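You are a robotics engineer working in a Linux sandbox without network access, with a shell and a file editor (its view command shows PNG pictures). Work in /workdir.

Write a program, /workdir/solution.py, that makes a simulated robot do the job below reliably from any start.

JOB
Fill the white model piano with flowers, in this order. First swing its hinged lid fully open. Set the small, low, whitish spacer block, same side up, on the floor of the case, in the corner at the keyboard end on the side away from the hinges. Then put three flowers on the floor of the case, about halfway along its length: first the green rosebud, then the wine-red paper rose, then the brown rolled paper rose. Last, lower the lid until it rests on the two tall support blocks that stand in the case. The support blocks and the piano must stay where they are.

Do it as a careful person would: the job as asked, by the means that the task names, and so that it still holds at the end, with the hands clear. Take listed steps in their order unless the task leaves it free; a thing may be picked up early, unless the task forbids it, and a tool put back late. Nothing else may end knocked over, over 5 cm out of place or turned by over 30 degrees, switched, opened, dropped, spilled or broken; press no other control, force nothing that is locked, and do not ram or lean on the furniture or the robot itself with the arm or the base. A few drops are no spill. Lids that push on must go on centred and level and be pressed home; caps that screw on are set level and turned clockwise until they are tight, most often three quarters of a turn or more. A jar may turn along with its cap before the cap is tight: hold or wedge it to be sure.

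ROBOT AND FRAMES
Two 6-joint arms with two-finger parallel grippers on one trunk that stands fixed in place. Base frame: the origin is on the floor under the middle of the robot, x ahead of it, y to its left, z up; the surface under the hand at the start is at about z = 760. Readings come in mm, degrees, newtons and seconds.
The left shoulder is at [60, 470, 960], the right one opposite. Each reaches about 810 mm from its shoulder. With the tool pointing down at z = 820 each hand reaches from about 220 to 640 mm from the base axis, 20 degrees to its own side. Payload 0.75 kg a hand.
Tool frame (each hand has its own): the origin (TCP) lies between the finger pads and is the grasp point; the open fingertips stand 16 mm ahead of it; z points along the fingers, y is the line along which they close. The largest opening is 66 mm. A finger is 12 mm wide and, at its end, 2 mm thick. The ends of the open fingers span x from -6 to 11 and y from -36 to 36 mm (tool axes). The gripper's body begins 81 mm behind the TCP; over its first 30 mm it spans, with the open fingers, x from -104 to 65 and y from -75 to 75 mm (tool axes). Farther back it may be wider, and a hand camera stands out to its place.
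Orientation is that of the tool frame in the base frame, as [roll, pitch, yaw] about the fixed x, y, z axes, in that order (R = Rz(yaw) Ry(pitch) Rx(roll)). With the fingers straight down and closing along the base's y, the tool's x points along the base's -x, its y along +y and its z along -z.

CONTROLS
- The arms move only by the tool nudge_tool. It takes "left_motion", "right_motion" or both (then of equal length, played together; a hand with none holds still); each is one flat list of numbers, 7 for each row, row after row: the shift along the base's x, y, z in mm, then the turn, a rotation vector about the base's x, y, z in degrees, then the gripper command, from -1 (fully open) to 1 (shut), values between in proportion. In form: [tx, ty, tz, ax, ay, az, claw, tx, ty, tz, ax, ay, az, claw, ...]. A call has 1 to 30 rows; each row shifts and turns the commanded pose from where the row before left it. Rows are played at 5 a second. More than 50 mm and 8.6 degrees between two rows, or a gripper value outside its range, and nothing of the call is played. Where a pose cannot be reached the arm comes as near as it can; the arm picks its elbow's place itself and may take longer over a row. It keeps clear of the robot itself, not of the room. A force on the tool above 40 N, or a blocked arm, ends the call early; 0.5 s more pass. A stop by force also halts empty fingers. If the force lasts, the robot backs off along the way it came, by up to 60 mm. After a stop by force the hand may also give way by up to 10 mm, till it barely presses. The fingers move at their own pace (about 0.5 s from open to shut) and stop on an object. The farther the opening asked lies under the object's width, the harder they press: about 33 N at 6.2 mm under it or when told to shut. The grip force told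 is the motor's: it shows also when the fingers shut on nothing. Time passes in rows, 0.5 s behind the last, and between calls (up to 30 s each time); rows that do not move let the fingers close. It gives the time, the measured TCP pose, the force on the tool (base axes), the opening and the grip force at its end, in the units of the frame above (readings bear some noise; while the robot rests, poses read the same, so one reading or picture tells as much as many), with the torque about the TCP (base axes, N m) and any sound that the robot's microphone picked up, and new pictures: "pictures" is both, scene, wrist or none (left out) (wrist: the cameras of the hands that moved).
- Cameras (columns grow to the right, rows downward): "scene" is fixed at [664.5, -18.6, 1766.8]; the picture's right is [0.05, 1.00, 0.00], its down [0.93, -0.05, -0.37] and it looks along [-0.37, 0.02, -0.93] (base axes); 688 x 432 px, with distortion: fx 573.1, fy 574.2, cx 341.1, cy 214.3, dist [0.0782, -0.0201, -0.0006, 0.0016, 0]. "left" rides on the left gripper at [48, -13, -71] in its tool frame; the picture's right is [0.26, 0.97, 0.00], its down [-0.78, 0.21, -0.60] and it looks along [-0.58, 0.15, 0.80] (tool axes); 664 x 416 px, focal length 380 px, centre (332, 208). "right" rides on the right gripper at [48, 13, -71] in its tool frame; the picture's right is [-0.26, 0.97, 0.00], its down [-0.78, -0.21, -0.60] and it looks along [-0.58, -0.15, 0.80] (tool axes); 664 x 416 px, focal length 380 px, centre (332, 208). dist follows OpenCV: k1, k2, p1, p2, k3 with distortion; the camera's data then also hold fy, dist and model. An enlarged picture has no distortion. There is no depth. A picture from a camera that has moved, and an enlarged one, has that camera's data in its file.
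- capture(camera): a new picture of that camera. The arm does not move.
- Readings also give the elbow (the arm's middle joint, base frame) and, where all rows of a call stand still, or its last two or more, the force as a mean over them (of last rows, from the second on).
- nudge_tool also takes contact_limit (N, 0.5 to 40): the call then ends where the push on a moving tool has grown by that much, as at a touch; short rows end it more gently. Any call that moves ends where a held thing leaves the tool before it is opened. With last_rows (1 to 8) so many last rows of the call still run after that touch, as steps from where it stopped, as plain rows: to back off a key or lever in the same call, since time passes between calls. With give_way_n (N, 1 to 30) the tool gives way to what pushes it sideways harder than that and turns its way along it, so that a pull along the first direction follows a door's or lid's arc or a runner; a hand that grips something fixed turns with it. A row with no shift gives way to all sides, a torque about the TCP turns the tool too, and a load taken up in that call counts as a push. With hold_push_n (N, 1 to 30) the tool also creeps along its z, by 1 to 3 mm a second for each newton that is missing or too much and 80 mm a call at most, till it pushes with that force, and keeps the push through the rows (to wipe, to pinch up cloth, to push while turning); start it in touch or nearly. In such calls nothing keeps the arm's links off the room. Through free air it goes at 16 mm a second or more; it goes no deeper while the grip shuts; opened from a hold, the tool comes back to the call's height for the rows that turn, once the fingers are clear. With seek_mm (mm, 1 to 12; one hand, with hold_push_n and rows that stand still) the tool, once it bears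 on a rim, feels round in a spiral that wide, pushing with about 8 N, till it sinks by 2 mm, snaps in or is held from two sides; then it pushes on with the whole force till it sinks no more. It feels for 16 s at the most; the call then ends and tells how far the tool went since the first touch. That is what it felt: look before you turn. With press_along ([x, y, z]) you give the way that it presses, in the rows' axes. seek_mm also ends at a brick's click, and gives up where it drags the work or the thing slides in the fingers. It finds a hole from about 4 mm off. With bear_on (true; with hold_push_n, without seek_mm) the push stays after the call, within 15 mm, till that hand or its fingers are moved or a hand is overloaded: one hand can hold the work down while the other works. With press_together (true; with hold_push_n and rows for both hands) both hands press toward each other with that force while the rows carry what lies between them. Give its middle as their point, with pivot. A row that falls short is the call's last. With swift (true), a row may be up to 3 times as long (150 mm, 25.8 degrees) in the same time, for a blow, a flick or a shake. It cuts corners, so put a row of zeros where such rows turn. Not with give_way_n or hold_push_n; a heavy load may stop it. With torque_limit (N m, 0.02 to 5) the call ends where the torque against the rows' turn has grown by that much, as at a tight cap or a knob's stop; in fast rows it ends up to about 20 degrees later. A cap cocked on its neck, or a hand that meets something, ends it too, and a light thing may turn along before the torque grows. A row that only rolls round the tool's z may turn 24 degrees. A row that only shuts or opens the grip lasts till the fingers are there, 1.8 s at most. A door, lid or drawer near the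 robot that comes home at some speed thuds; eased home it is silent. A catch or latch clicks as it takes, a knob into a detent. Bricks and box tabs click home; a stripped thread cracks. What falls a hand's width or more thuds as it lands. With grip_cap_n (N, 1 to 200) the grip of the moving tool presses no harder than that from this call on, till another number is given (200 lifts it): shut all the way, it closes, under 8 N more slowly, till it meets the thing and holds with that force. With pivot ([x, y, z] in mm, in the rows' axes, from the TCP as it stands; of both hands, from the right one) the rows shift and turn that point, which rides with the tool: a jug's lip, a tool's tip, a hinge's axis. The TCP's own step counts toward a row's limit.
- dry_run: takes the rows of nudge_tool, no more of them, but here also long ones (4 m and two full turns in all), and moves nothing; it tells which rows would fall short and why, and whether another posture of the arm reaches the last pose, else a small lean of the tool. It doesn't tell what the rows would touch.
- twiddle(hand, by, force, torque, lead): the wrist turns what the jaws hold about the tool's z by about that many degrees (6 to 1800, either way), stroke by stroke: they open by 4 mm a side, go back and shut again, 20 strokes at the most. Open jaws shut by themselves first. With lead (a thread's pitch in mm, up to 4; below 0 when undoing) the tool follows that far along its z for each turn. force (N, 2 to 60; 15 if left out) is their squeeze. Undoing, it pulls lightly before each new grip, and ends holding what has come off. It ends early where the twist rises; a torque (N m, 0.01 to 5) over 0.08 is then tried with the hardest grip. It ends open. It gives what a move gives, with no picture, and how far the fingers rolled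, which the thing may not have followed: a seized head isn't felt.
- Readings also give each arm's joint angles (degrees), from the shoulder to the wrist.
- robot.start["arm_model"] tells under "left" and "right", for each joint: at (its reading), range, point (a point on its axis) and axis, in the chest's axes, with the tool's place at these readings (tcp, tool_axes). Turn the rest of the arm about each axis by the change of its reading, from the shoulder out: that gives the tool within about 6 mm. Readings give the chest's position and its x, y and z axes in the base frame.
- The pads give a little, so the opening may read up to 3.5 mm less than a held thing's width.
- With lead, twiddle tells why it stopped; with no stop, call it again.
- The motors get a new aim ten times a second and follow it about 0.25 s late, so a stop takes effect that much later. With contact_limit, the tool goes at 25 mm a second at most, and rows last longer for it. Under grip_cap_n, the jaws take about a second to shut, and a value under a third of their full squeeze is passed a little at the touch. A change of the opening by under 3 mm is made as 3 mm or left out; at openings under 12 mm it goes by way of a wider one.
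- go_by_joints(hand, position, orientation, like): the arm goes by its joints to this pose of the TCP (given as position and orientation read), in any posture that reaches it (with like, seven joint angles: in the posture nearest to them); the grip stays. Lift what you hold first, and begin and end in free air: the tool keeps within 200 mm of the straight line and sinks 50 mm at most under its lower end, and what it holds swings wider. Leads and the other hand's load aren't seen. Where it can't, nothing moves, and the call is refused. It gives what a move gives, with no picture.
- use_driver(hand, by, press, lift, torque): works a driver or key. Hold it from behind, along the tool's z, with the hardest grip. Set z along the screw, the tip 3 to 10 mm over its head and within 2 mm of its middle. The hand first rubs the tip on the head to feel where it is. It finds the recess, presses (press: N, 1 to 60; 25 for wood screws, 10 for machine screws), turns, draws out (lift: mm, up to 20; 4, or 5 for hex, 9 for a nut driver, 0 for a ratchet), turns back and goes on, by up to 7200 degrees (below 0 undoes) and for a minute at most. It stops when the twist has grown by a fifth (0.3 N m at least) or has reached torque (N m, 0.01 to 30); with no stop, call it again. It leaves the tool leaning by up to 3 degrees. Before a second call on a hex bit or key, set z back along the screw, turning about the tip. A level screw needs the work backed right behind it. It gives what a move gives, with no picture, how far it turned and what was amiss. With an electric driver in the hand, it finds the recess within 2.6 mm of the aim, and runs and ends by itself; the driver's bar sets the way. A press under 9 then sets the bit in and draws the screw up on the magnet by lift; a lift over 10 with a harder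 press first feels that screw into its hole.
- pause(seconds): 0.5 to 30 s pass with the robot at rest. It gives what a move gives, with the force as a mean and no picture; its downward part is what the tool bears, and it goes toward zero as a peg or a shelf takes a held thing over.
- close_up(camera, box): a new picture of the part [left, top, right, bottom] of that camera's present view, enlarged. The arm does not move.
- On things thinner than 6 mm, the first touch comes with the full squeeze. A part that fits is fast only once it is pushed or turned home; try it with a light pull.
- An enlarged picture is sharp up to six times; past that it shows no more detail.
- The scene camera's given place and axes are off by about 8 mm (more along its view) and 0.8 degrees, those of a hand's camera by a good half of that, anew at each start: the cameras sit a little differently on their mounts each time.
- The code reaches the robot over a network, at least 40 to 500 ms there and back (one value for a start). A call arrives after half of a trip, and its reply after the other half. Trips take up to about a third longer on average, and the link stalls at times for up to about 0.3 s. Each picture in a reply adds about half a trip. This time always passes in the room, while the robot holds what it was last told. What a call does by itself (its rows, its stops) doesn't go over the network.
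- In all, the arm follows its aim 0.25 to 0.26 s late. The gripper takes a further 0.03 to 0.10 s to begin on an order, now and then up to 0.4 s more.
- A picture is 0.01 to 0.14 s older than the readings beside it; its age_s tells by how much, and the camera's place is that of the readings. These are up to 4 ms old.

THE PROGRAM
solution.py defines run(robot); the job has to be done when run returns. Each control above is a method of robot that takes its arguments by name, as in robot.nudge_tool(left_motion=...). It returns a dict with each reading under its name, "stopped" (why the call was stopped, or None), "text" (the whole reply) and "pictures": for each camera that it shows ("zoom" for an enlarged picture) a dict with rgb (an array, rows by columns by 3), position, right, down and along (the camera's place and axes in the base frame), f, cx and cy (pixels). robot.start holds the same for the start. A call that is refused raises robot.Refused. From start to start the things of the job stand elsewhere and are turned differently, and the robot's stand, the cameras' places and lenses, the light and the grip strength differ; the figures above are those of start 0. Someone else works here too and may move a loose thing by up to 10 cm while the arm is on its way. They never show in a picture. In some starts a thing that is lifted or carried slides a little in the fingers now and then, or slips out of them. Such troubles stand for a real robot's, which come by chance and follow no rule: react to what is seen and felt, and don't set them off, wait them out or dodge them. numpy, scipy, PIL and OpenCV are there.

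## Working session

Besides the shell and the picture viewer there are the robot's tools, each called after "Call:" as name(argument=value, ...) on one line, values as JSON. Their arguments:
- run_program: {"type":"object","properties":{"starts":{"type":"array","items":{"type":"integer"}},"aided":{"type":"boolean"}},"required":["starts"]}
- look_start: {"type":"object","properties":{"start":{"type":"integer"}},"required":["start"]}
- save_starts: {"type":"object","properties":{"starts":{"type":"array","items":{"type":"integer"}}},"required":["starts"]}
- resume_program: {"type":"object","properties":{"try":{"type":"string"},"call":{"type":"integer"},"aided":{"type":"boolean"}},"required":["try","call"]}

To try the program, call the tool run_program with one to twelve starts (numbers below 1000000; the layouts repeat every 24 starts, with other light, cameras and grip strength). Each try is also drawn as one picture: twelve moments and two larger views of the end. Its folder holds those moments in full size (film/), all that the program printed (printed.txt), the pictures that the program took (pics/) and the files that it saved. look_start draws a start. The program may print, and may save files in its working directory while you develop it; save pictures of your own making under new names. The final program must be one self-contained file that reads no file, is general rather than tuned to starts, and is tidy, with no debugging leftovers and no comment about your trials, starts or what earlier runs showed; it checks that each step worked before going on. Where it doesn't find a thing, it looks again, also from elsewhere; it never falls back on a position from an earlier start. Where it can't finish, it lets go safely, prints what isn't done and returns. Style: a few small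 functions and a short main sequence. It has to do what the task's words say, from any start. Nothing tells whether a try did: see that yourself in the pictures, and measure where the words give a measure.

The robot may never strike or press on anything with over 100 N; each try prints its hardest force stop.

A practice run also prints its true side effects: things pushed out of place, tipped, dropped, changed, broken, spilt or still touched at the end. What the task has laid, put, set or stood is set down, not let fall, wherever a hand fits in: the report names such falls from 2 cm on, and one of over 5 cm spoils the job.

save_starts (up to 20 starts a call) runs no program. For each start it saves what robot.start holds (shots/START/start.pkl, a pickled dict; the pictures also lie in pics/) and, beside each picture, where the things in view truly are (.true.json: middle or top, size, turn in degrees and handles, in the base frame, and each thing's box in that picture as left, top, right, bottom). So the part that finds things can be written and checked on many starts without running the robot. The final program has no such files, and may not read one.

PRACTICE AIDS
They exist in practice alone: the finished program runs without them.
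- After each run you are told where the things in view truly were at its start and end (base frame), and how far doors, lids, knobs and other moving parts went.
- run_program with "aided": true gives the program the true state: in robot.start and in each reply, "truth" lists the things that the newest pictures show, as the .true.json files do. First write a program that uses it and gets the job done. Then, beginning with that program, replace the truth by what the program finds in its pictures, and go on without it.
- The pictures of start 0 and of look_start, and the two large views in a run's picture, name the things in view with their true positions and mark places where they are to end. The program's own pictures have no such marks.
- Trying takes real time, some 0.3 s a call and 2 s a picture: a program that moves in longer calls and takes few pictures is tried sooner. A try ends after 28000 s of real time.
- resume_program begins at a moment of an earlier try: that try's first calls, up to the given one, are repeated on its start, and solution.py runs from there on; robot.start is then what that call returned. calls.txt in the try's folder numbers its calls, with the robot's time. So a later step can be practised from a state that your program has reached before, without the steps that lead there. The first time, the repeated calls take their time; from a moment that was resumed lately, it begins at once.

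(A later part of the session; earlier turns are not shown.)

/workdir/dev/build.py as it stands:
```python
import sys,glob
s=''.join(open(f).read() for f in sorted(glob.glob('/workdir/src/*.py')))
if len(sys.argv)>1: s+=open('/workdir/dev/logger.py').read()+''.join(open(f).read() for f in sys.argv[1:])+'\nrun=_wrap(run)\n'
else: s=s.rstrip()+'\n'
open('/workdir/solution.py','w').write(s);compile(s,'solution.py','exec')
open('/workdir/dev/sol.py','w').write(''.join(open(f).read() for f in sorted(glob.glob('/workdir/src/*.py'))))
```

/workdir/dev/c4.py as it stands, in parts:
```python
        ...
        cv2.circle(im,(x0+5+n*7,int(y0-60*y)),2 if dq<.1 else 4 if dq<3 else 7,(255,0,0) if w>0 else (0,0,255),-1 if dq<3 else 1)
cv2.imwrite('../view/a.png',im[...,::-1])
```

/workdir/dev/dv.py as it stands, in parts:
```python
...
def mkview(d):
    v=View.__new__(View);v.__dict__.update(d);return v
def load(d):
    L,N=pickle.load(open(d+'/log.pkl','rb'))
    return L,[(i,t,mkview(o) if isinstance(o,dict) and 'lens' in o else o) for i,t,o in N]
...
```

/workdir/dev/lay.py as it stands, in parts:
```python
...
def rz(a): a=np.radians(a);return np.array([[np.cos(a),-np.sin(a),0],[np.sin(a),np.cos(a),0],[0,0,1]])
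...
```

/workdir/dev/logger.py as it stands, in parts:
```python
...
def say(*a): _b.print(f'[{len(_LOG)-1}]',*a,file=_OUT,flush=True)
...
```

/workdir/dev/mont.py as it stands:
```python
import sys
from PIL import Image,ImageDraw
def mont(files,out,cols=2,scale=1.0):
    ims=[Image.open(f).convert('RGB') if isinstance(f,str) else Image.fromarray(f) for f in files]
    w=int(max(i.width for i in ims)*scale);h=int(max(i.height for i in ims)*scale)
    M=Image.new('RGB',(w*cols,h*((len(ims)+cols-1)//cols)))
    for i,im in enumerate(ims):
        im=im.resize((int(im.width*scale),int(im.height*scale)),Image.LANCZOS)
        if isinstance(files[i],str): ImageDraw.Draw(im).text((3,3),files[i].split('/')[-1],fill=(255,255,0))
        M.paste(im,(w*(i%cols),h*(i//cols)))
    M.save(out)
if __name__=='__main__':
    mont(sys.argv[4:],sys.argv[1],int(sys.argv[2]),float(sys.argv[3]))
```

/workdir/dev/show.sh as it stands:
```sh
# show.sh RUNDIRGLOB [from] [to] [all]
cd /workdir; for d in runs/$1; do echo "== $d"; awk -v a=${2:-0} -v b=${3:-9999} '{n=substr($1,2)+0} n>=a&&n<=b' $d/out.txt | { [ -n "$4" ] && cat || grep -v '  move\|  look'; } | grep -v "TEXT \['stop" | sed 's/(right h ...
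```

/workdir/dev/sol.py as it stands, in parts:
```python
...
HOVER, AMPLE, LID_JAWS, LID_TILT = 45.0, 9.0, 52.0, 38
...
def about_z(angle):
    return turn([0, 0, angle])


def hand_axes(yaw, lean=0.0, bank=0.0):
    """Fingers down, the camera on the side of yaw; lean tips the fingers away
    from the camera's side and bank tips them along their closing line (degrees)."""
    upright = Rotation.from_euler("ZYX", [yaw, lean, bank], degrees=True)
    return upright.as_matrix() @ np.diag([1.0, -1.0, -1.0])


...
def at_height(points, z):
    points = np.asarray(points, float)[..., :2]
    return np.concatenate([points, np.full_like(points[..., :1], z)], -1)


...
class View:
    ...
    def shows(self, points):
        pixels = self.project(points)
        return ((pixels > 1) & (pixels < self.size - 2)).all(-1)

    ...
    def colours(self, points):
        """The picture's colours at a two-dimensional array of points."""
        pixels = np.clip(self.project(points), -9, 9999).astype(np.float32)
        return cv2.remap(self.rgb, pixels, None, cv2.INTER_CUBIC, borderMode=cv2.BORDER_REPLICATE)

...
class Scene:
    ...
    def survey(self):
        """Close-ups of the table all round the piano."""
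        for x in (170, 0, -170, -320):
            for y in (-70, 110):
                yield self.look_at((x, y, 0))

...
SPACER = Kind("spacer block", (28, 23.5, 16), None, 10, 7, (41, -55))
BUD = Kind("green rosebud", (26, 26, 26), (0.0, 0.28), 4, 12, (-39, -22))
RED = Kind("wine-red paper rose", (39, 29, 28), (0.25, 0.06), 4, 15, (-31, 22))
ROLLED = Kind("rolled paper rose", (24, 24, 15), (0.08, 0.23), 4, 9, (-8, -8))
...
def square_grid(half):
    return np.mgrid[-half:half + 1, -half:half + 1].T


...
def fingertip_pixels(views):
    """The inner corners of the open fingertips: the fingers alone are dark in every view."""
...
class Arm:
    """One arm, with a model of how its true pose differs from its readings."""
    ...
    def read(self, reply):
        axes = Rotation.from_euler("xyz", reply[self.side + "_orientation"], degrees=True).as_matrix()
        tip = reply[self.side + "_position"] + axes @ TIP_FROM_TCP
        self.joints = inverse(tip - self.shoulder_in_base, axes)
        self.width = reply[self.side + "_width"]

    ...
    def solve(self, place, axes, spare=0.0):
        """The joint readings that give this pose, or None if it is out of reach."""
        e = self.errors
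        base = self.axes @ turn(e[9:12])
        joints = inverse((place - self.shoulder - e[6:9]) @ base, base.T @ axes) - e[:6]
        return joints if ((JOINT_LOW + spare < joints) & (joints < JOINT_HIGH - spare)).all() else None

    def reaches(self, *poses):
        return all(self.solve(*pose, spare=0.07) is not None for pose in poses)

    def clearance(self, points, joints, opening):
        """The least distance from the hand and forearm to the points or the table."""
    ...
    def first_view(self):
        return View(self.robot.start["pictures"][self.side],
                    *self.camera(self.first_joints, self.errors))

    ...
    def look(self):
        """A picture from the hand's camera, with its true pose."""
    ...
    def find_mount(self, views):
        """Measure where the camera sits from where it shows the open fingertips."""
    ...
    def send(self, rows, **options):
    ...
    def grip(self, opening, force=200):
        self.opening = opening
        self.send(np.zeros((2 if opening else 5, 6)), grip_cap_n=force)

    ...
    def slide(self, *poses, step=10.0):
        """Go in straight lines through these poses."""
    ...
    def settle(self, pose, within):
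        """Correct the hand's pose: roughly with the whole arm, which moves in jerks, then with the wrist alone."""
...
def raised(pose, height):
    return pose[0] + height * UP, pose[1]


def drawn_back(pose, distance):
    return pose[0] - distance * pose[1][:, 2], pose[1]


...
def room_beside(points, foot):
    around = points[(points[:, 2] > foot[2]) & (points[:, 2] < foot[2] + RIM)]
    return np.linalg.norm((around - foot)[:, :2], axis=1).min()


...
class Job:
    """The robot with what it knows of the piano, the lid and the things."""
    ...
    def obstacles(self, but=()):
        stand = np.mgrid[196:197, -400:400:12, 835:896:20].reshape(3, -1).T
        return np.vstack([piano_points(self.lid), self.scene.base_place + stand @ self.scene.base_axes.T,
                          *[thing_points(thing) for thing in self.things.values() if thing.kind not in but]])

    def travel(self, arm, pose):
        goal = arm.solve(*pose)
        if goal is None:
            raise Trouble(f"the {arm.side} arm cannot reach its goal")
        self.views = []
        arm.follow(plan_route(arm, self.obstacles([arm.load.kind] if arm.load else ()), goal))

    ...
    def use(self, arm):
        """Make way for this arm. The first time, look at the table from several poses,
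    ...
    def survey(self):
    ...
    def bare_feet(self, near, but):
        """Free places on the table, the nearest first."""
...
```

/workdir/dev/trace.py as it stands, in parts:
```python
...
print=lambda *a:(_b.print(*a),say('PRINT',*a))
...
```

View /workdir/view/a.png

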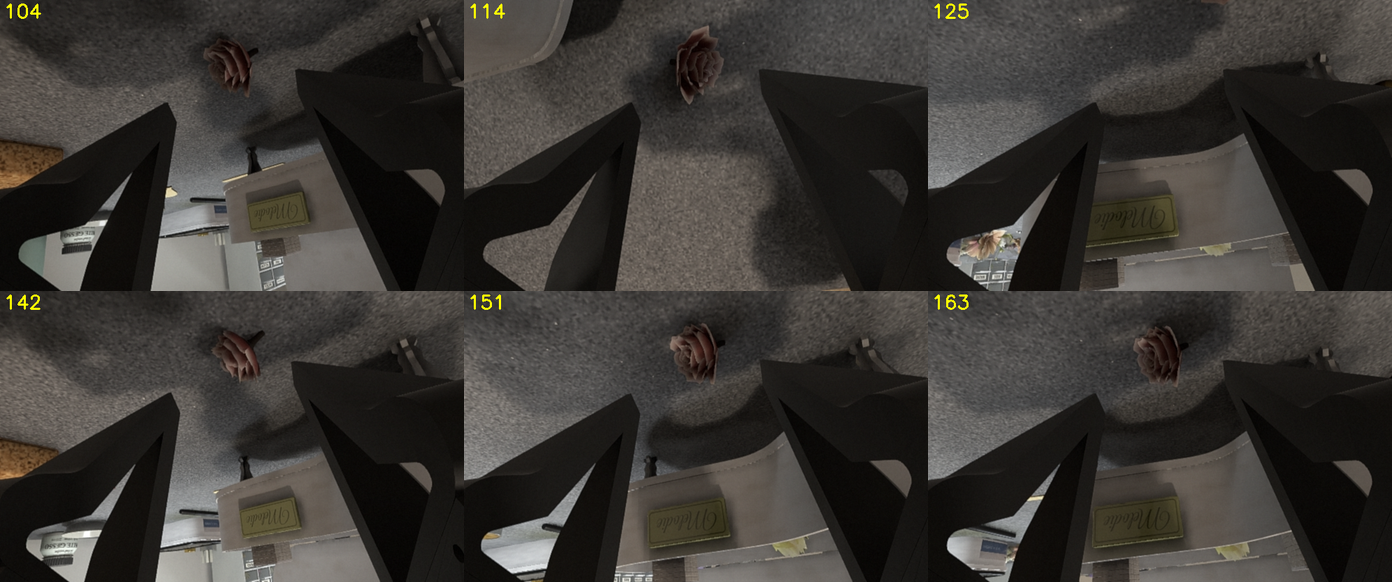

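```bash
cd /workdir; ls dev | tr '\n' ' '; ls runs | cut -d_ -f1 | uniq -c | tr '\n' ' '; cat dev/dv.py dev/lay.py; du -sh runs; df -h . | tail -1
```

```text
__pycache__ build.py c1.py c2.py c3.py c4.py c5.py d1.py d2.py d3.py dv.py e1.py e2.py ed.py g1.py kin.py lay.py lib.py logger.py m2.sh mock.py mont.py p1.py p2.py p3.py p4.py show.sh sol.py src_015 src_023 t1.py t2.py t3.py t4.py t5.py t6.py t7.py t8.py t9.py trace.py truev.py truth.py v1.py x1.py x2.py x3.py x4.py x5.py x6.py x7.py       1 003       1 004       2 005       1 006       1 007       1 008       1 009       1 010       1 011       2 012       2 013       2 014      10 015       1 016       3 017       4 018       2 019       1 020       1 021       1 022      12 023 import sys,pickle,json,time,glob
from sol import *
from mont import mont
np.set_printoptions(suppress=True,linewidth=200,precision=1)
def mkview(d):
    v=View.__new__(View);v.__dict__.update(d);return v
def load(d):
    L,N=pickle.load(open(d+'/log.pkl','rb'))
    return L,[(i,t,mkview(o) if isinstance(o,dict) and 'lens' in o else o) for i,t,o in N]
def grid(im,x0,y0,px,step=20):
    im=im.copy()
    for x in range(int(np.ceil(x0/step))*step,int(x0+im.shape[1]*px),step):
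        k=int((x-x0)/px);im[::5,k]=(0,255,255);cv2.putText(im,str(x),(k+1,10),0,.35,(255,255,0))
    for y in range(int(np.ceil(y0/step))*step,int(y0+im.shape[0]*px),step):
        k=int((y-y0)/px);im[k,::5]=(0,255,255);cv2.putText(im,str(y),(1,k-1),0,.35,(255,255,0))
    return im
import json,pickle,numpy as np
def rz(a): a=np.radians(a);return np.array([[np.cos(a),-np.sin(a),0],[np.sin(a),np.cos(a),0],[0,0,1]])
NAMES=['low spacer block','green rosebud','wine-red paper rose','rolled paper rose']
def frame(things):
    p=[t for t in things if t['name']=='model piano'][0]
    return np.array(p['centre'][:2]+[760.]),rz(p['yaw']),p['yaw']
def layout(s):
    T={}
    for c in('left','right','scene'):
        for t in json.load(open(f'/workdir/shots/{s}/pics/000_{c}.true.json'))['things']: T[t['name']]=t
    o,R,yaw=frame(T.values())
    st=pickle.load(open(f'/workdir/shots/{s}/start.pkl','rb'))
    return st,o,R,{n:((np.array(T[n]['centre'])-o)@R,(T[n]['yaw']-yaw+180)%360-180) for n in NAMES if n in T}
if __name__=='__main__':
  for s in range(24):
    st,o,R,T=layout(s)
    sh=[(np.add(st['chest position'],st['arm_model'][k]['point'][1])-o)@R for k in('right','left')]
    print(s,'cam',((st['pictures']['scene']['position']-o)@R).round().astype(int).tolist(),*[x[:2].round().astype(int).tolist() for x in sh],'|',*[T[n][0][:2].round().astype(int).tolist()+[int(T[n][1])] if n in T else None for n in NAMES])
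2.7G	runs
/dev/vda        252G  4.2G   78G   6% /
```

```bash
cd /workdir
cat dev/x6.py; cd dev; cat > r1.py <<'E'
from dv import *
from lay import rz
out=[]
for d in sorted(glob.glob('../runs/023*')+glob.glob('../runs/015*')+glob.glob('../runs/018*')):
    L,N=load(d);p=[t for t in L[0][2]['truth'] if t['name']=='model piano'][0]
    for i,tag,v in N:
        if tag!='wrist': continue
        t=[t for t in L[i][2].get('truth') or [] if t['name'].startswith('wine')]
        if not t or t[0]['tilt']>2: continue
        t=t[0];c=(np.array(t['centre'])-[*p['centre'][:2],760])@rz(p['yaw']);R=rz(t['yaw']-p['yaw'])
        if c[2]>20 or not v.shows(c) or np.linalg.norm(v.place-c)>260: continue
        v.place=(v.place-c)@R;v.axes=v.axes@R
        out.append((d[8:],i,dict(v.__dict__)))
print(t,len(out));pickle.dump(out,open('/tmp/redviews.pkl','wb'))
ims=[]
for d,i,v in sorted(out,key=lambda o:np.arctan2(*o[2]['place'][1::-1])):
    v=mkview(v);w=v.place/np.linalg.norm(v.place);r=np.cross([0,0,1],w);r/=np.linalg.norm(r);u=np.cross(w,r)
    g=square_grid(90)*.28;im=v.colours(g[...,:1]*r-g[...,1:]*u);im=np.clip(im*(130/np.median(im)),0,255).astype(np.uint8)
    cv2.putText(im,f'{np.degrees(np.arctan2(w[1],w[0])):.0f} {np.degrees(np.arcsin(w[2])):.0f}',(2,14),0,.5,(255,255,0));ims.append(im)
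mont(ims[::max(1,len(ims)//40)][:48],'../view/a.png',8,1)
E
python3 r1.py
```

```text
def truth(kind):
    p=[t for t in _LOG[0][2]['truth'] if t['name']=='model piano'][0]
    for l in _LOG[::-1]:
        for t in l[2].get('truth') or []:
            if t['name']==kind.name: return (np.array(t['centre'])-[*p['centre'][:2],760])@about_z(np.radians(p['yaw'])),t['yaw']+135+90,t['tilt']
def run(robot):
    j=Job(robot);j.survey();a=j.main;j.use(a);x=round(truth(RED)[0][0])
    mode={139:0,144:1,136:2}.get(x,3);say('mode',mode,x)
    if mode<3: T=[(RED,tw,off,(0,25,25)[mode],(5,5,12)[mode]) for tw in(0,20,40,65,90) for off in(-6,-3,0,3,6)]
    else: T=[(BUD,0,off,lean,5) for lean in(0,-25) for off in(0,-3,3,-5,5,-7,7,-9,9)]
    home=at_height(truth(T[0][0])[0],0)
    for kind,tw,off,lean,force in T:
      try:
        c,yaw,_=truth(kind);foot=at_height(c,0);mid=30 if lean>=0 else 150
        hy=(yaw+tw-mid+90)%180+mid-90 if kind is RED else mid
        pose=holding(kind,foot,hy,lean);pose=pose[0]+off*at_height(pose[1][:,0],0)/np.cos(np.radians(lean))**2,pose[1]
        a.opening=52;j.things.pop(kind,0);j.travel(a,drawn_back(pose,HOVER));a.look()
        a.settle(drawn_back(pose,28),3);a.slide(drawn_back(pose,1),step=6);n=len(_LOG);a.settle(pose,1.2);n=len(_LOG)-n
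        p,ax=a.pose();r0=(truth(kind)[0]-p)@ax;e=(p-pose[0])@ax
        a.grip(0,force);w=a.width;p,ax=a.pose();r1=(truth(kind)[0]-p)@ax;y1=truth(kind)[1]
        res='held'
        try:
            a.slide(raised(pose,14),step=7)
            a.slide(raised(holding(kind,home,hy+25,lean),14),raised(holding(kind,home,hy-25,lean),14),raised(holding(kind,home,mid,lean),14),step=20)
        except Trouble as t: res='LOST '+str(t)[-70:-45]
        p,ax=a.pose();r2=(truth(kind)[0]-p)@ax
        say('R',tw,off,lean,'n',n,'e',e,'rel',r0,'w',w,'rel',r1,'tw',round((hy-y1+90)%180-90),res,a.width,r2,'tilt',truth(kind)[2])
        if res=='held': a.slide(holding(kind,home,mid,lean),step=4)
        a.grip(52);a.slide(raised(a.pose(),40))
      except Trouble as t: say('R',tw,off,t)
{'name': 'wine-red paper rose', 'centre': [525.0, -67.0, 849.0], 'size': [29.0, 39.0, 28.0], 'yaw': 165.0, 'tilt': 0, 'foot_top_z': [835.0, 863.0]} 161
```

View /workdir/view/a.png

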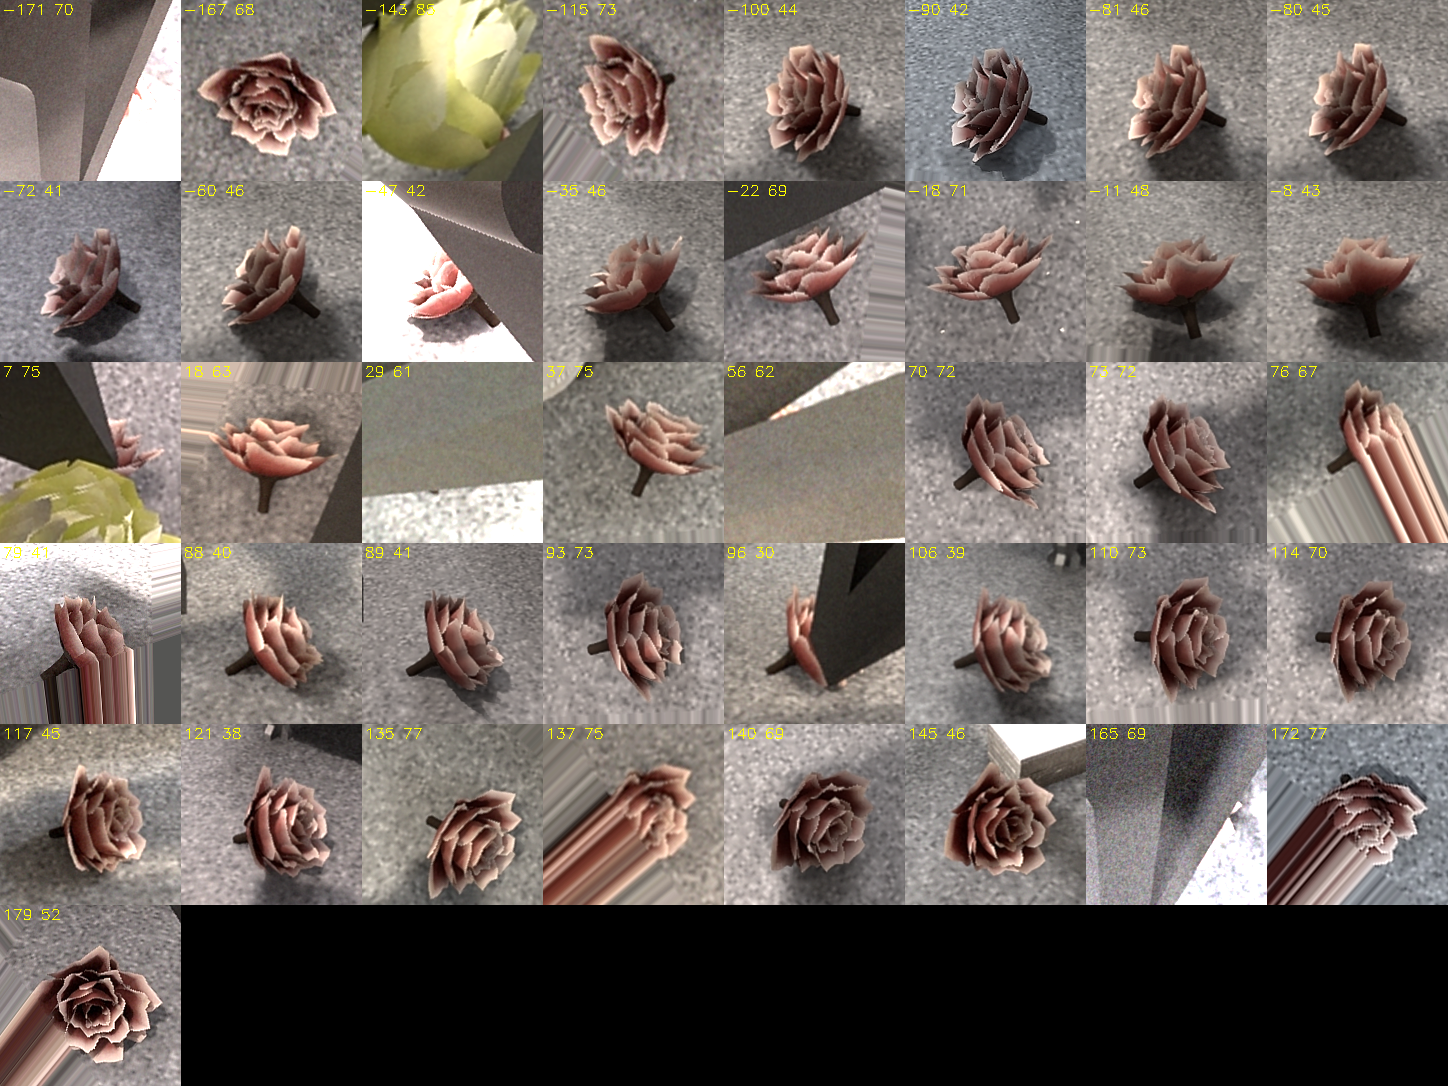

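```bash
cd /workdir/dev && cat e1.py | head -40; cat > r2.py <<'E'
from dv import *
from types import SimpleNamespace as NS
ims=[]
for d in sorted(glob.glob('../runs/'+sys.argv[1])):
    L,N=load(d);txt=open(d+'/out.txt').read().split('\n')
    for side in sys.argv[2:]:
        n=[int(l[1:l.index(']')]) for l in txt if f'find_mount {side}' in l and 'True' in l][0]
        idx=[int(l[1:l.index(']')]) for l in txt if f'look {side}' in l];idx=[i for i in idx if i<=n][1:]
        a=Arm(NS(start=L[0][2]),side);views=[a.first_view()]+[v for i,t,v in N if t=='wrist' and i in idx]
        m0=a.mount.copy();a.refit=lambda:0;ok=a.find_mount(views);px=fingertip_pixels(views)
        print(d[8:],side,ok,len(views),m0,a.mount-m0,px.ravel())
        g=np.max([v.rgb for v in views],0);row=[]
        for p in px:
            c=cv2.warpAffine(g,np.array([[5,0,90-5*p[0]],[0,5,60-5*p[1]]]),(180,180),flags=cv2.INTER_CUBIC);cv2.circle(c,(90,60),2,(255,0,0),-1);row.append(c)
        im=np.hstack(row);cv2.putText(im,d[-2:],(3,20),0,.7,(255,255,0),2);ims.append(im)
mont(ims,'../view/a.png',4,1)
E
python3 r2.py '023*' right
```

```text
"""replay Scene() from a log; frame error against truth"""
from dv import *
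import sol
class Replay:
    def __init__(s,L): s.L=L;s.start=L[0][2];s.i=0
    def nxt(s,n):
        while s.L[s.i][0]!=n: s.i+=1
        s.i+=1;return s.L[s.i-1][2]
    def capture(s,**k): return s.nxt('capture')
    def close_up(s,**k): return s.nxt('close_up')
def overlay(v,ang=12):
    im=cv2.resize(v.rgb,None,fx=2,fy=2,interpolation=cv2.INTER_CUBIC)
    for x,y in (v.project(lid_edge(ang,4)[0])*2+.5).round().astype(int): cv2.circle(im,(x,y),1,(255,0,0),-1)
    return im
if __name__=='__main__':
  ims=[]
  for d in sorted(glob.glob('../runs/01[45]_*')):
    L,N=load(d);r=Replay(L)
    w=View(r.capture()['pictures']['scene']);tp,ta=w.place,w.axes
    o,ax=search_piano(w);v=View(r.close_up()['pictures']['zoom'],(tp-o)@ax,ta@ax)
    p=[t for t in L[0][2]['truth'] if t['name']=='model piano'][0]
    p0=v.place.copy();sh=align_to_lid(v)
    print(d[8:],'coarse',o[:2]-p['centre'][:2],round(np.degrees(np.arctan2(ax[1,0],ax[0,0]))),'share %.2f'%sh,'cam',v.place,'moved',v.place-p0)
    if d.endswith(('t4','t5')): ims.append(overlay(v))
  mont(ims,'../view/a.png',1,.9)
023_start24 right True 3 [ 44.5  13.  -87.2] [-4.7 -4.7  1.6] [208.9 147.1 478.4  76.4]
023_start25 right True 3 [ 44.8  12.8 -87.3] [ 5.5  0.6 -6.1] [214.4 168.1 449.4 111.9]
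023_start26 right True 3 [ 44.8  12.9 -87.3] [-1.1  1.8  3.7] [189.4 168.4 452.9 104.1]
023_start27 right True 3 [ 44.9  12.8 -87.5] [-8.5 -0.6  2.1] [187.4 137.4 460.1  66.4]
023_start28 right True 3 [ 44.8  12.6 -87.4] [-0.7 -3.1  3.7] [209.6 166.1 475.6  99.1]
023_start29 right True 3 [ 44.7  12.7 -87.4] [ 2.3 -1.3 -8.4] [218.6 153.4 455.1  94.6]
023_start37 right True 3 [ 44.4  12.8 -87.2] [-6.1 -0.9  4.7] [187.6 148.6 465.1  80.1]
023_start38 right True 3 [ 44.3  12.8 -87.2] [-6.  -4.3  4.4] [201.4 146.1 480.9  74.1]
023_start41 right True 3 [ 44.9  13.  -87.2] [ 1.5 -0.9 -8.6] [215.4 152.4 451.4  92.6]
023_start42 right True 3 [ 45.   12.5 -87.1] [ 1.2  3.1 -6.7] [202.4 157.9 439.6  97.1]
023_start43 right True 3 [ 44.7  13.  -87.3] [ 5.7 -0.6  2.7] [211.4 186.1 463.6 124.1]
023_start47 right True 3 [ 44.9  12.9 -87.1] [ 3.5  2.2 -5.7] [206.1 167.1 443.1 107.4]
```

View /workdir/view/a.png

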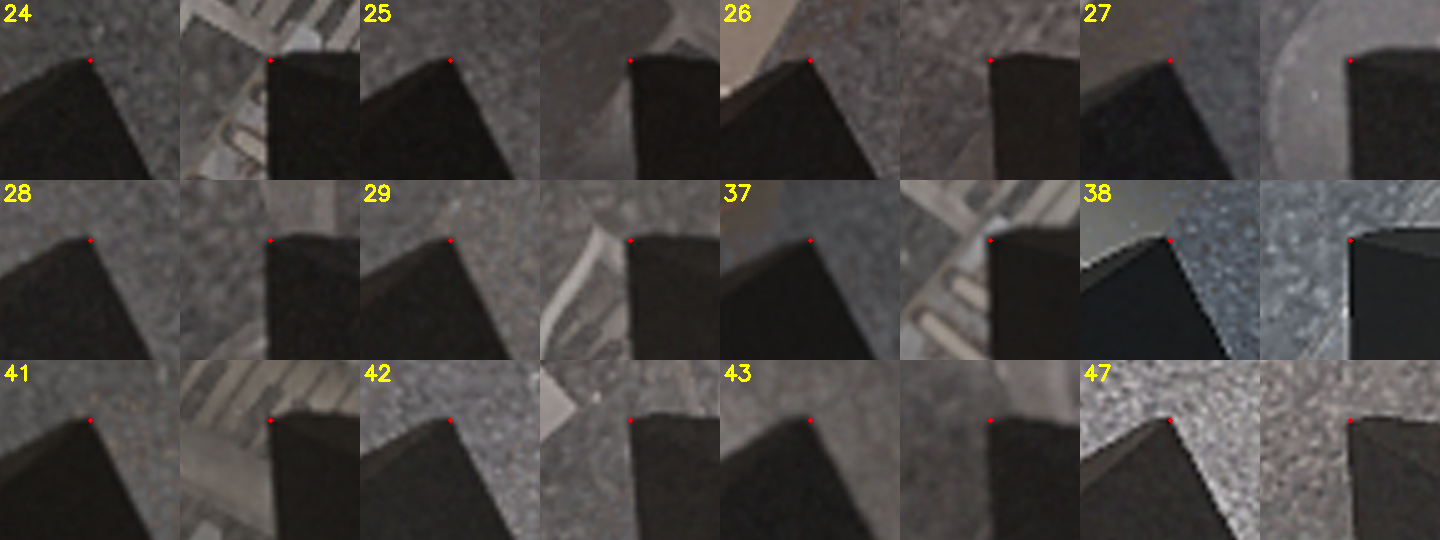

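```bash
cd /workdir && cat > dev/x8.py <<'E'

import json as _json
_N={SPACER:'low spacer block',BUD:'green rosebud',RED:'wine-red paper rose',ROLLED:'rolled paper rose'}
def truth(kind):
    p=[t for t in _LOG[0][2]['truth'] if t['name']=='model piano'][0]
    for l in _LOG[::-1]:
        for t in l[2].get('truth') or []:
            if t['name']==_N[kind]: return (np.array(t['centre'])-[*p['centre'][:2],760])@about_z(np.radians(p['yaw'])),t['yaw']+135+90,t['tilt']
def run(robot):
    j=Job(robot);j.survey();a=j.main;j.use(a);kind=RED
    rng=np.random.default_rng(int(abs(truth(RED)[0][0])*100));F=open('trials.jsonl','w')
    feet=list(islice(j.bare_feet(np.array([135,-30,0]),RED),60));pts=j.obstacles([RED])
    home=max(feet,key=lambda f:min(room_beside(pts,f),50)-.1*np.linalg.norm(f-(135,-30,0)));j.things.pop(kind,0)
    wf=lambda:[a.width,_LOG[-1][2]['right_grasp_force'],_LOG[-1][2]['time']]
    for n in range(60):
      try:
        c,yaw,tilt=truth(kind);foot=at_height(c,0)
        for _ in range(200):
            lean=int(rng.choice([-25,0,15,30,30]));tw=rng.uniform(-35,35);off=rng.uniform(-4,4);h=rng.uniform(2.5,9);cap=int(rng.choice([2,3,4]));floor=float(rng.choice([0,16]))
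            mid=0 if lean>0 else 180 if lean else 90
            hy=(yaw+tw-mid+90)%180+mid-90;ax=hand_axes(hy,lean)
            pose=c+ax[:,2]*(c[2]-h)/-ax[2,2]+off*at_height(ax[:,0],0)/np.cos(np.radians(lean))**2,ax
            if a.reaches(pose,drawn_back(pose,HOVER),raised(pose,40)) and a.clearance(pts,a.solve(*pose),48)>4: break
        else: say('stuck');break
        a.opening=48;j.travel(a,drawn_back(pose,HOVER))
        if n<6 or n%2: a.look()
        a.settle(drawn_back(pose,28),3);a.slide(drawn_back(pose,1),step=6);a.settle(pose,1.5)
        def state():
            p,ax=a.pose();c,y,t=truth(kind);return dict(rel=((c-p)@ax).round(1).tolist(),h=round(p[2],1),tw=round((np.degrees(np.arctan2(ax[0,1],-ax[1,1]))-y+90)%180-90),tilt=t,wf=wf())
        T=dict(n=n,lean=lean,cap=cap,floor=floor,side=int(np.cos(np.radians(hy-yaw))>0),s=[state()],res='held')
        try:
            a.opening=floor;a.send(np.zeros((1,6)),grip_cap_n=cap);T['s'].append(state())
            for _ in range(3): a.send(np.zeros((1,6)));T['s'].append(state())
            a.slide(raised(pose,12),step=7);T['s'].append(state())
            y2=(rng.uniform(-25,25)+(hy-truth(kind)[1]+90)%180-90)+(0 if abs((hy+180)%360-180)<90 else 180)
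            ax2=hand_axes(y2,lean);p2=at_height(home,c[2])-ax2@np.array(T['s'][-1]['rel']),ax2
            if not a.reaches(p2,raised(p2,40)): p2=pose
            a.slide(raised(p2,12),step=4);T['s'].append(state())
            a.slide(raised(p2,max(1,3-p2[0][2])),step=4)
        except Trouble as t: T['res']=str(t)[30:90]
        _b.print(_json.dumps(T),file=F,flush=True)
        a.grip(48);a.slide(raised(a.pose(),35))
      except Trouble as t: say('R',n,t)
E
python3 dev/build.py dev/x8.py
```

```text
(no output)
```

Call:
run_program(starts=[41,37,42,27], aided=true)

```text
start 41: the program ran to its end; ended at 139 s after 69 calls; force stops 0; side effects: none; picture: runs/024_start41/film.png
truly, at the start (base frame, mm): piano lid middle [499.0, -68.0, 873.0], turned to 11.9 degrees (shut 12.0, open 96.0); low spacer block middle [454.0, -206.0, 768.0], turned 153.0 degrees; piano case front corner top [415.0, -68.0, 835.0], turned -135.0 degrees; green rosebud middle [351.0, -127.0, 773.0], turned -127.0 degrees; piano case top [513.0, -57.0, 835.0], turned -135.0 degrees; wine-red paper rose middle [402.0, -163.0, 774.0], turned 76.0 degrees; rolled paper rose middle [438.0, 85.0, 768.0], turned -179.0 degrees; tall support block middle [530.0, -124.0, 853.0], turned -135.0 degrees; model piano middle [488.0, -78.0, 808.0], turned -135.0 degrees
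truly, at the end (base frame, mm): piano lid middle [499.0, -68.0, 873.0], turned to 11.9 degrees (shut 12.0, open 96.0); low spacer block middle [454.0, -206.0, 768.0], turned 153.0 degrees; piano case front corner top [415.0, -68.0, 835.0], turned -135.0 degrees; green rosebud middle [351.0, -127.0, 773.0], turned -127.0 degrees; piano case top [513.0, -57.0, 835.0], turned -135.0 degrees; wine-red paper rose middle [440.0, -103.0, 769.0], turned 23.0 degrees; rolled paper rose middle [438.0, 85.0, 768.0], turned -179.0 degrees; model piano middle [488.0, -78.0, 808.0], turned -135.0 degrees; tall support block middle [530.0, -124.0, 853.0], turned -135.0 degrees; tall support block middle [445.0, -38.0, 853.0], turned -135.0 degrees; sanding block middle [530.0, -361.0, 775.0], turned -45.0 degrees; wooden craft stick middle [682.0, -110.0, 761.0], turned -49.0 degrees; large wooden heart middle [741.0, -261.0, 761.0], turned -130.0 degrees; art brush middle [682.0, -407.0, 765.0], turned -45.0 degrees; art brush middle [701.0, -387.0, 765.0], turned -45.0 degrees; art brush middle [721.0, -368.0, 765.0], turned -45.0 degrees
truly, parts that move: piano lid turns from 12 (shut) to 96 (open) degrees: 11.9 at the start, 11.9 to 11.9 on the way, 11.9 at the end

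start 37: the program ran to its end; ended at 1569 s after 790 calls; force stops 0; side effects: rose wine broken; picture: runs/024_start37/film.png
truly, at the start (base frame, mm): piano lid middle [499.0, -68.0, 873.0], turned to 11.9 degrees (shut 12.0, open 96.0); low spacer block middle [434.0, -204.0, 768.0], turned -72.0 degrees; piano case front corner top [415.0, -68.0, 835.0], turned -135.0 degrees; green rosebud middle [330.0, -89.0, 773.0], turned 175.0 degrees; piano case top [513.0, -57.0, 835.0], turned -135.0 degrees; wine-red paper rose middle [380.0, -134.0, 774.0], turned 150.0 degrees; rolled paper rose middle [484.0, 109.0, 768.0], turned -99.0 degrees; tall support block middle [530.0, -124.0, 853.0], turned -135.0 degrees; model piano middle [488.0, -78.0, 808.0], turned -135.0 degrees
truly, at the end (base frame, mm): piano lid middle [499.0, -68.0, 873.0], turned to 11.9 degrees (shut 12.0, open 96.0); low spacer block middle [434.0, -204.0, 768.0], turned -72.0 degrees; green rosebud middle [330.0, -89.0, 773.0], turned 175.0 degrees; piano case top [513.0, -57.0, 835.0], turned -135.0 degrees; wine-red paper rose middle [369.0, -168.0, 774.0], turned 117.0 degrees; rolled paper rose middle [484.0, 109.0, 768.0], turned -99.0 degrees; model piano middle [488.0, -78.0, 808.0], turned -135.0 degrees; sanding block middle [530.0, -361.0, 775.0], turned -45.0 degrees; wooden craft stick middle [682.0, -110.0, 761.0], turned -49.0 degrees; large wooden heart middle [741.0, -261.0, 761.0], turned -130.0 degrees
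truly, parts that move: piano lid turns from 12 (shut) to 96 (open) degrees: 11.9 at the start, 11.9 to 11.9 on the way, 11.9 at the end

start 42: the program ran to its end; ended at 1464 s after 763 calls; force stops 0; side effects: rose wine broken; picture: runs/024_start42/film.png
truly, at the start (base frame, mm): piano lid middle [499.0, -68.0, 873.0], turned to 11.9 degrees (shut 12.0, open 96.0); low spacer block middle [444.0, -185.0, 768.0], turned 27.0 degrees; green rosebud middle [311.0, -24.0, 773.0], turned -125.0 degrees; piano case top [513.0, -57.0, 835.0], turned -135.0 degrees; wine-red paper rose middle [359.0, -154.0, 774.0], turned 131.0 degrees; rolled paper rose middle [503.0, 159.0, 768.0], turned -149.0 degrees; tall support block middle [445.0, -38.0, 853.0], turned -135.0 degrees; tall support block middle [530.0, -124.0, 853.0], turned -135.0 degrees; model piano middle [488.0, -78.0, 808.0], turned -135.0 degrees
truly, at the end (base frame, mm): piano lid middle [499.0, -68.0, 873.0], turned to 11.9 degrees (shut 12.0, open 96.0); low spacer block middle [444.0, -185.0, 768.0], turned 27.0 degrees; green rosebud middle [311.0, -24.0, 773.0], turned -125.0 degrees; piano case top [513.0, -57.0, 835.0], turned -135.0 degrees; wine-red paper rose middle [335.0, -142.0, 765.0], turned -33.0 degrees; rolled paper rose middle [503.0, 159.0, 768.0], turned -149.0 degrees; tall support block middle [445.0, -38.0, 853.0], turned -135.0 degrees; model piano middle [488.0, -78.0, 808.0], turned -135.0 degrees; sanding block middle [530.0, -361.0, 775.0], turned -45.0 degrees; wooden craft stick middle [682.0, -109.0, 761.0], turned -49.0 degrees; large wooden heart middle [741.0, -261.0, 761.0], turned -130.0 degrees
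truly, parts that move: piano lid turns from 12 (shut) to 96 (open) degrees: 11.9 at the start, 11.9 to 11.9 on the way, 11.9 at the end

start 27: the program ran to its end; ended at 1681 s after 863 calls; force stops 0; side effects: none; picture: runs/024_start27/film.png
truly, at the start (base frame, mm): piano lid middle [499.0, -68.0, 873.0], turned to 11.9 degrees (shut 12.0, open 96.0); low spacer block middle [448.0, -224.0, 768.0], turned 167.0 degrees; green rosebud middle [288.0, -83.0, 773.0], turned 94.0 degrees; piano case top [513.0, -57.0, 835.0], turned -135.0 degrees; wine-red paper rose middle [344.0, -129.0, 774.0], turned -21.0 degrees; rolled paper rose middle [551.0, 86.0, 768.0], turned 123.0 degrees; tall support block middle [530.0, -124.0, 853.0], turned -135.0 degrees; model piano middle [488.0, -78.0, 808.0], turned -135.0 degrees
truly, at the end (base frame, mm): piano lid middle [499.0, -68.0, 873.0], turned to 11.9 degrees (shut 12.0, open 96.0); low spacer block middle [448.0, -224.0, 768.0], turned 167.0 degrees; piano case front corner top [415.0, -68.0, 835.0], turned -135.0 degrees; green rosebud middle [288.0, -83.0, 773.0], turned 94.0 degrees; piano case top [513.0, -57.0, 835.0], turned -135.0 degrees; wine-red paper rose middle [373.0, -150.0, 774.0], turned -24.0 degrees; rolled paper rose middle [551.0, 86.0, 768.0], turned 123.0 degrees; tall support block middle [445.0, -38.0, 853.0], turned -135.0 degrees; model piano middle [488.0, -78.0, 808.0], turned -135.0 degrees; wooden craft stick middle [682.0, -110.0, 761.0], turned -49.0 degrees
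truly, parts that move: piano lid turns from 12 (shut) to 96 (open) degrees: 11.9 at the start, 11.9 to 11.9 on the way, 11.9 at the end
```

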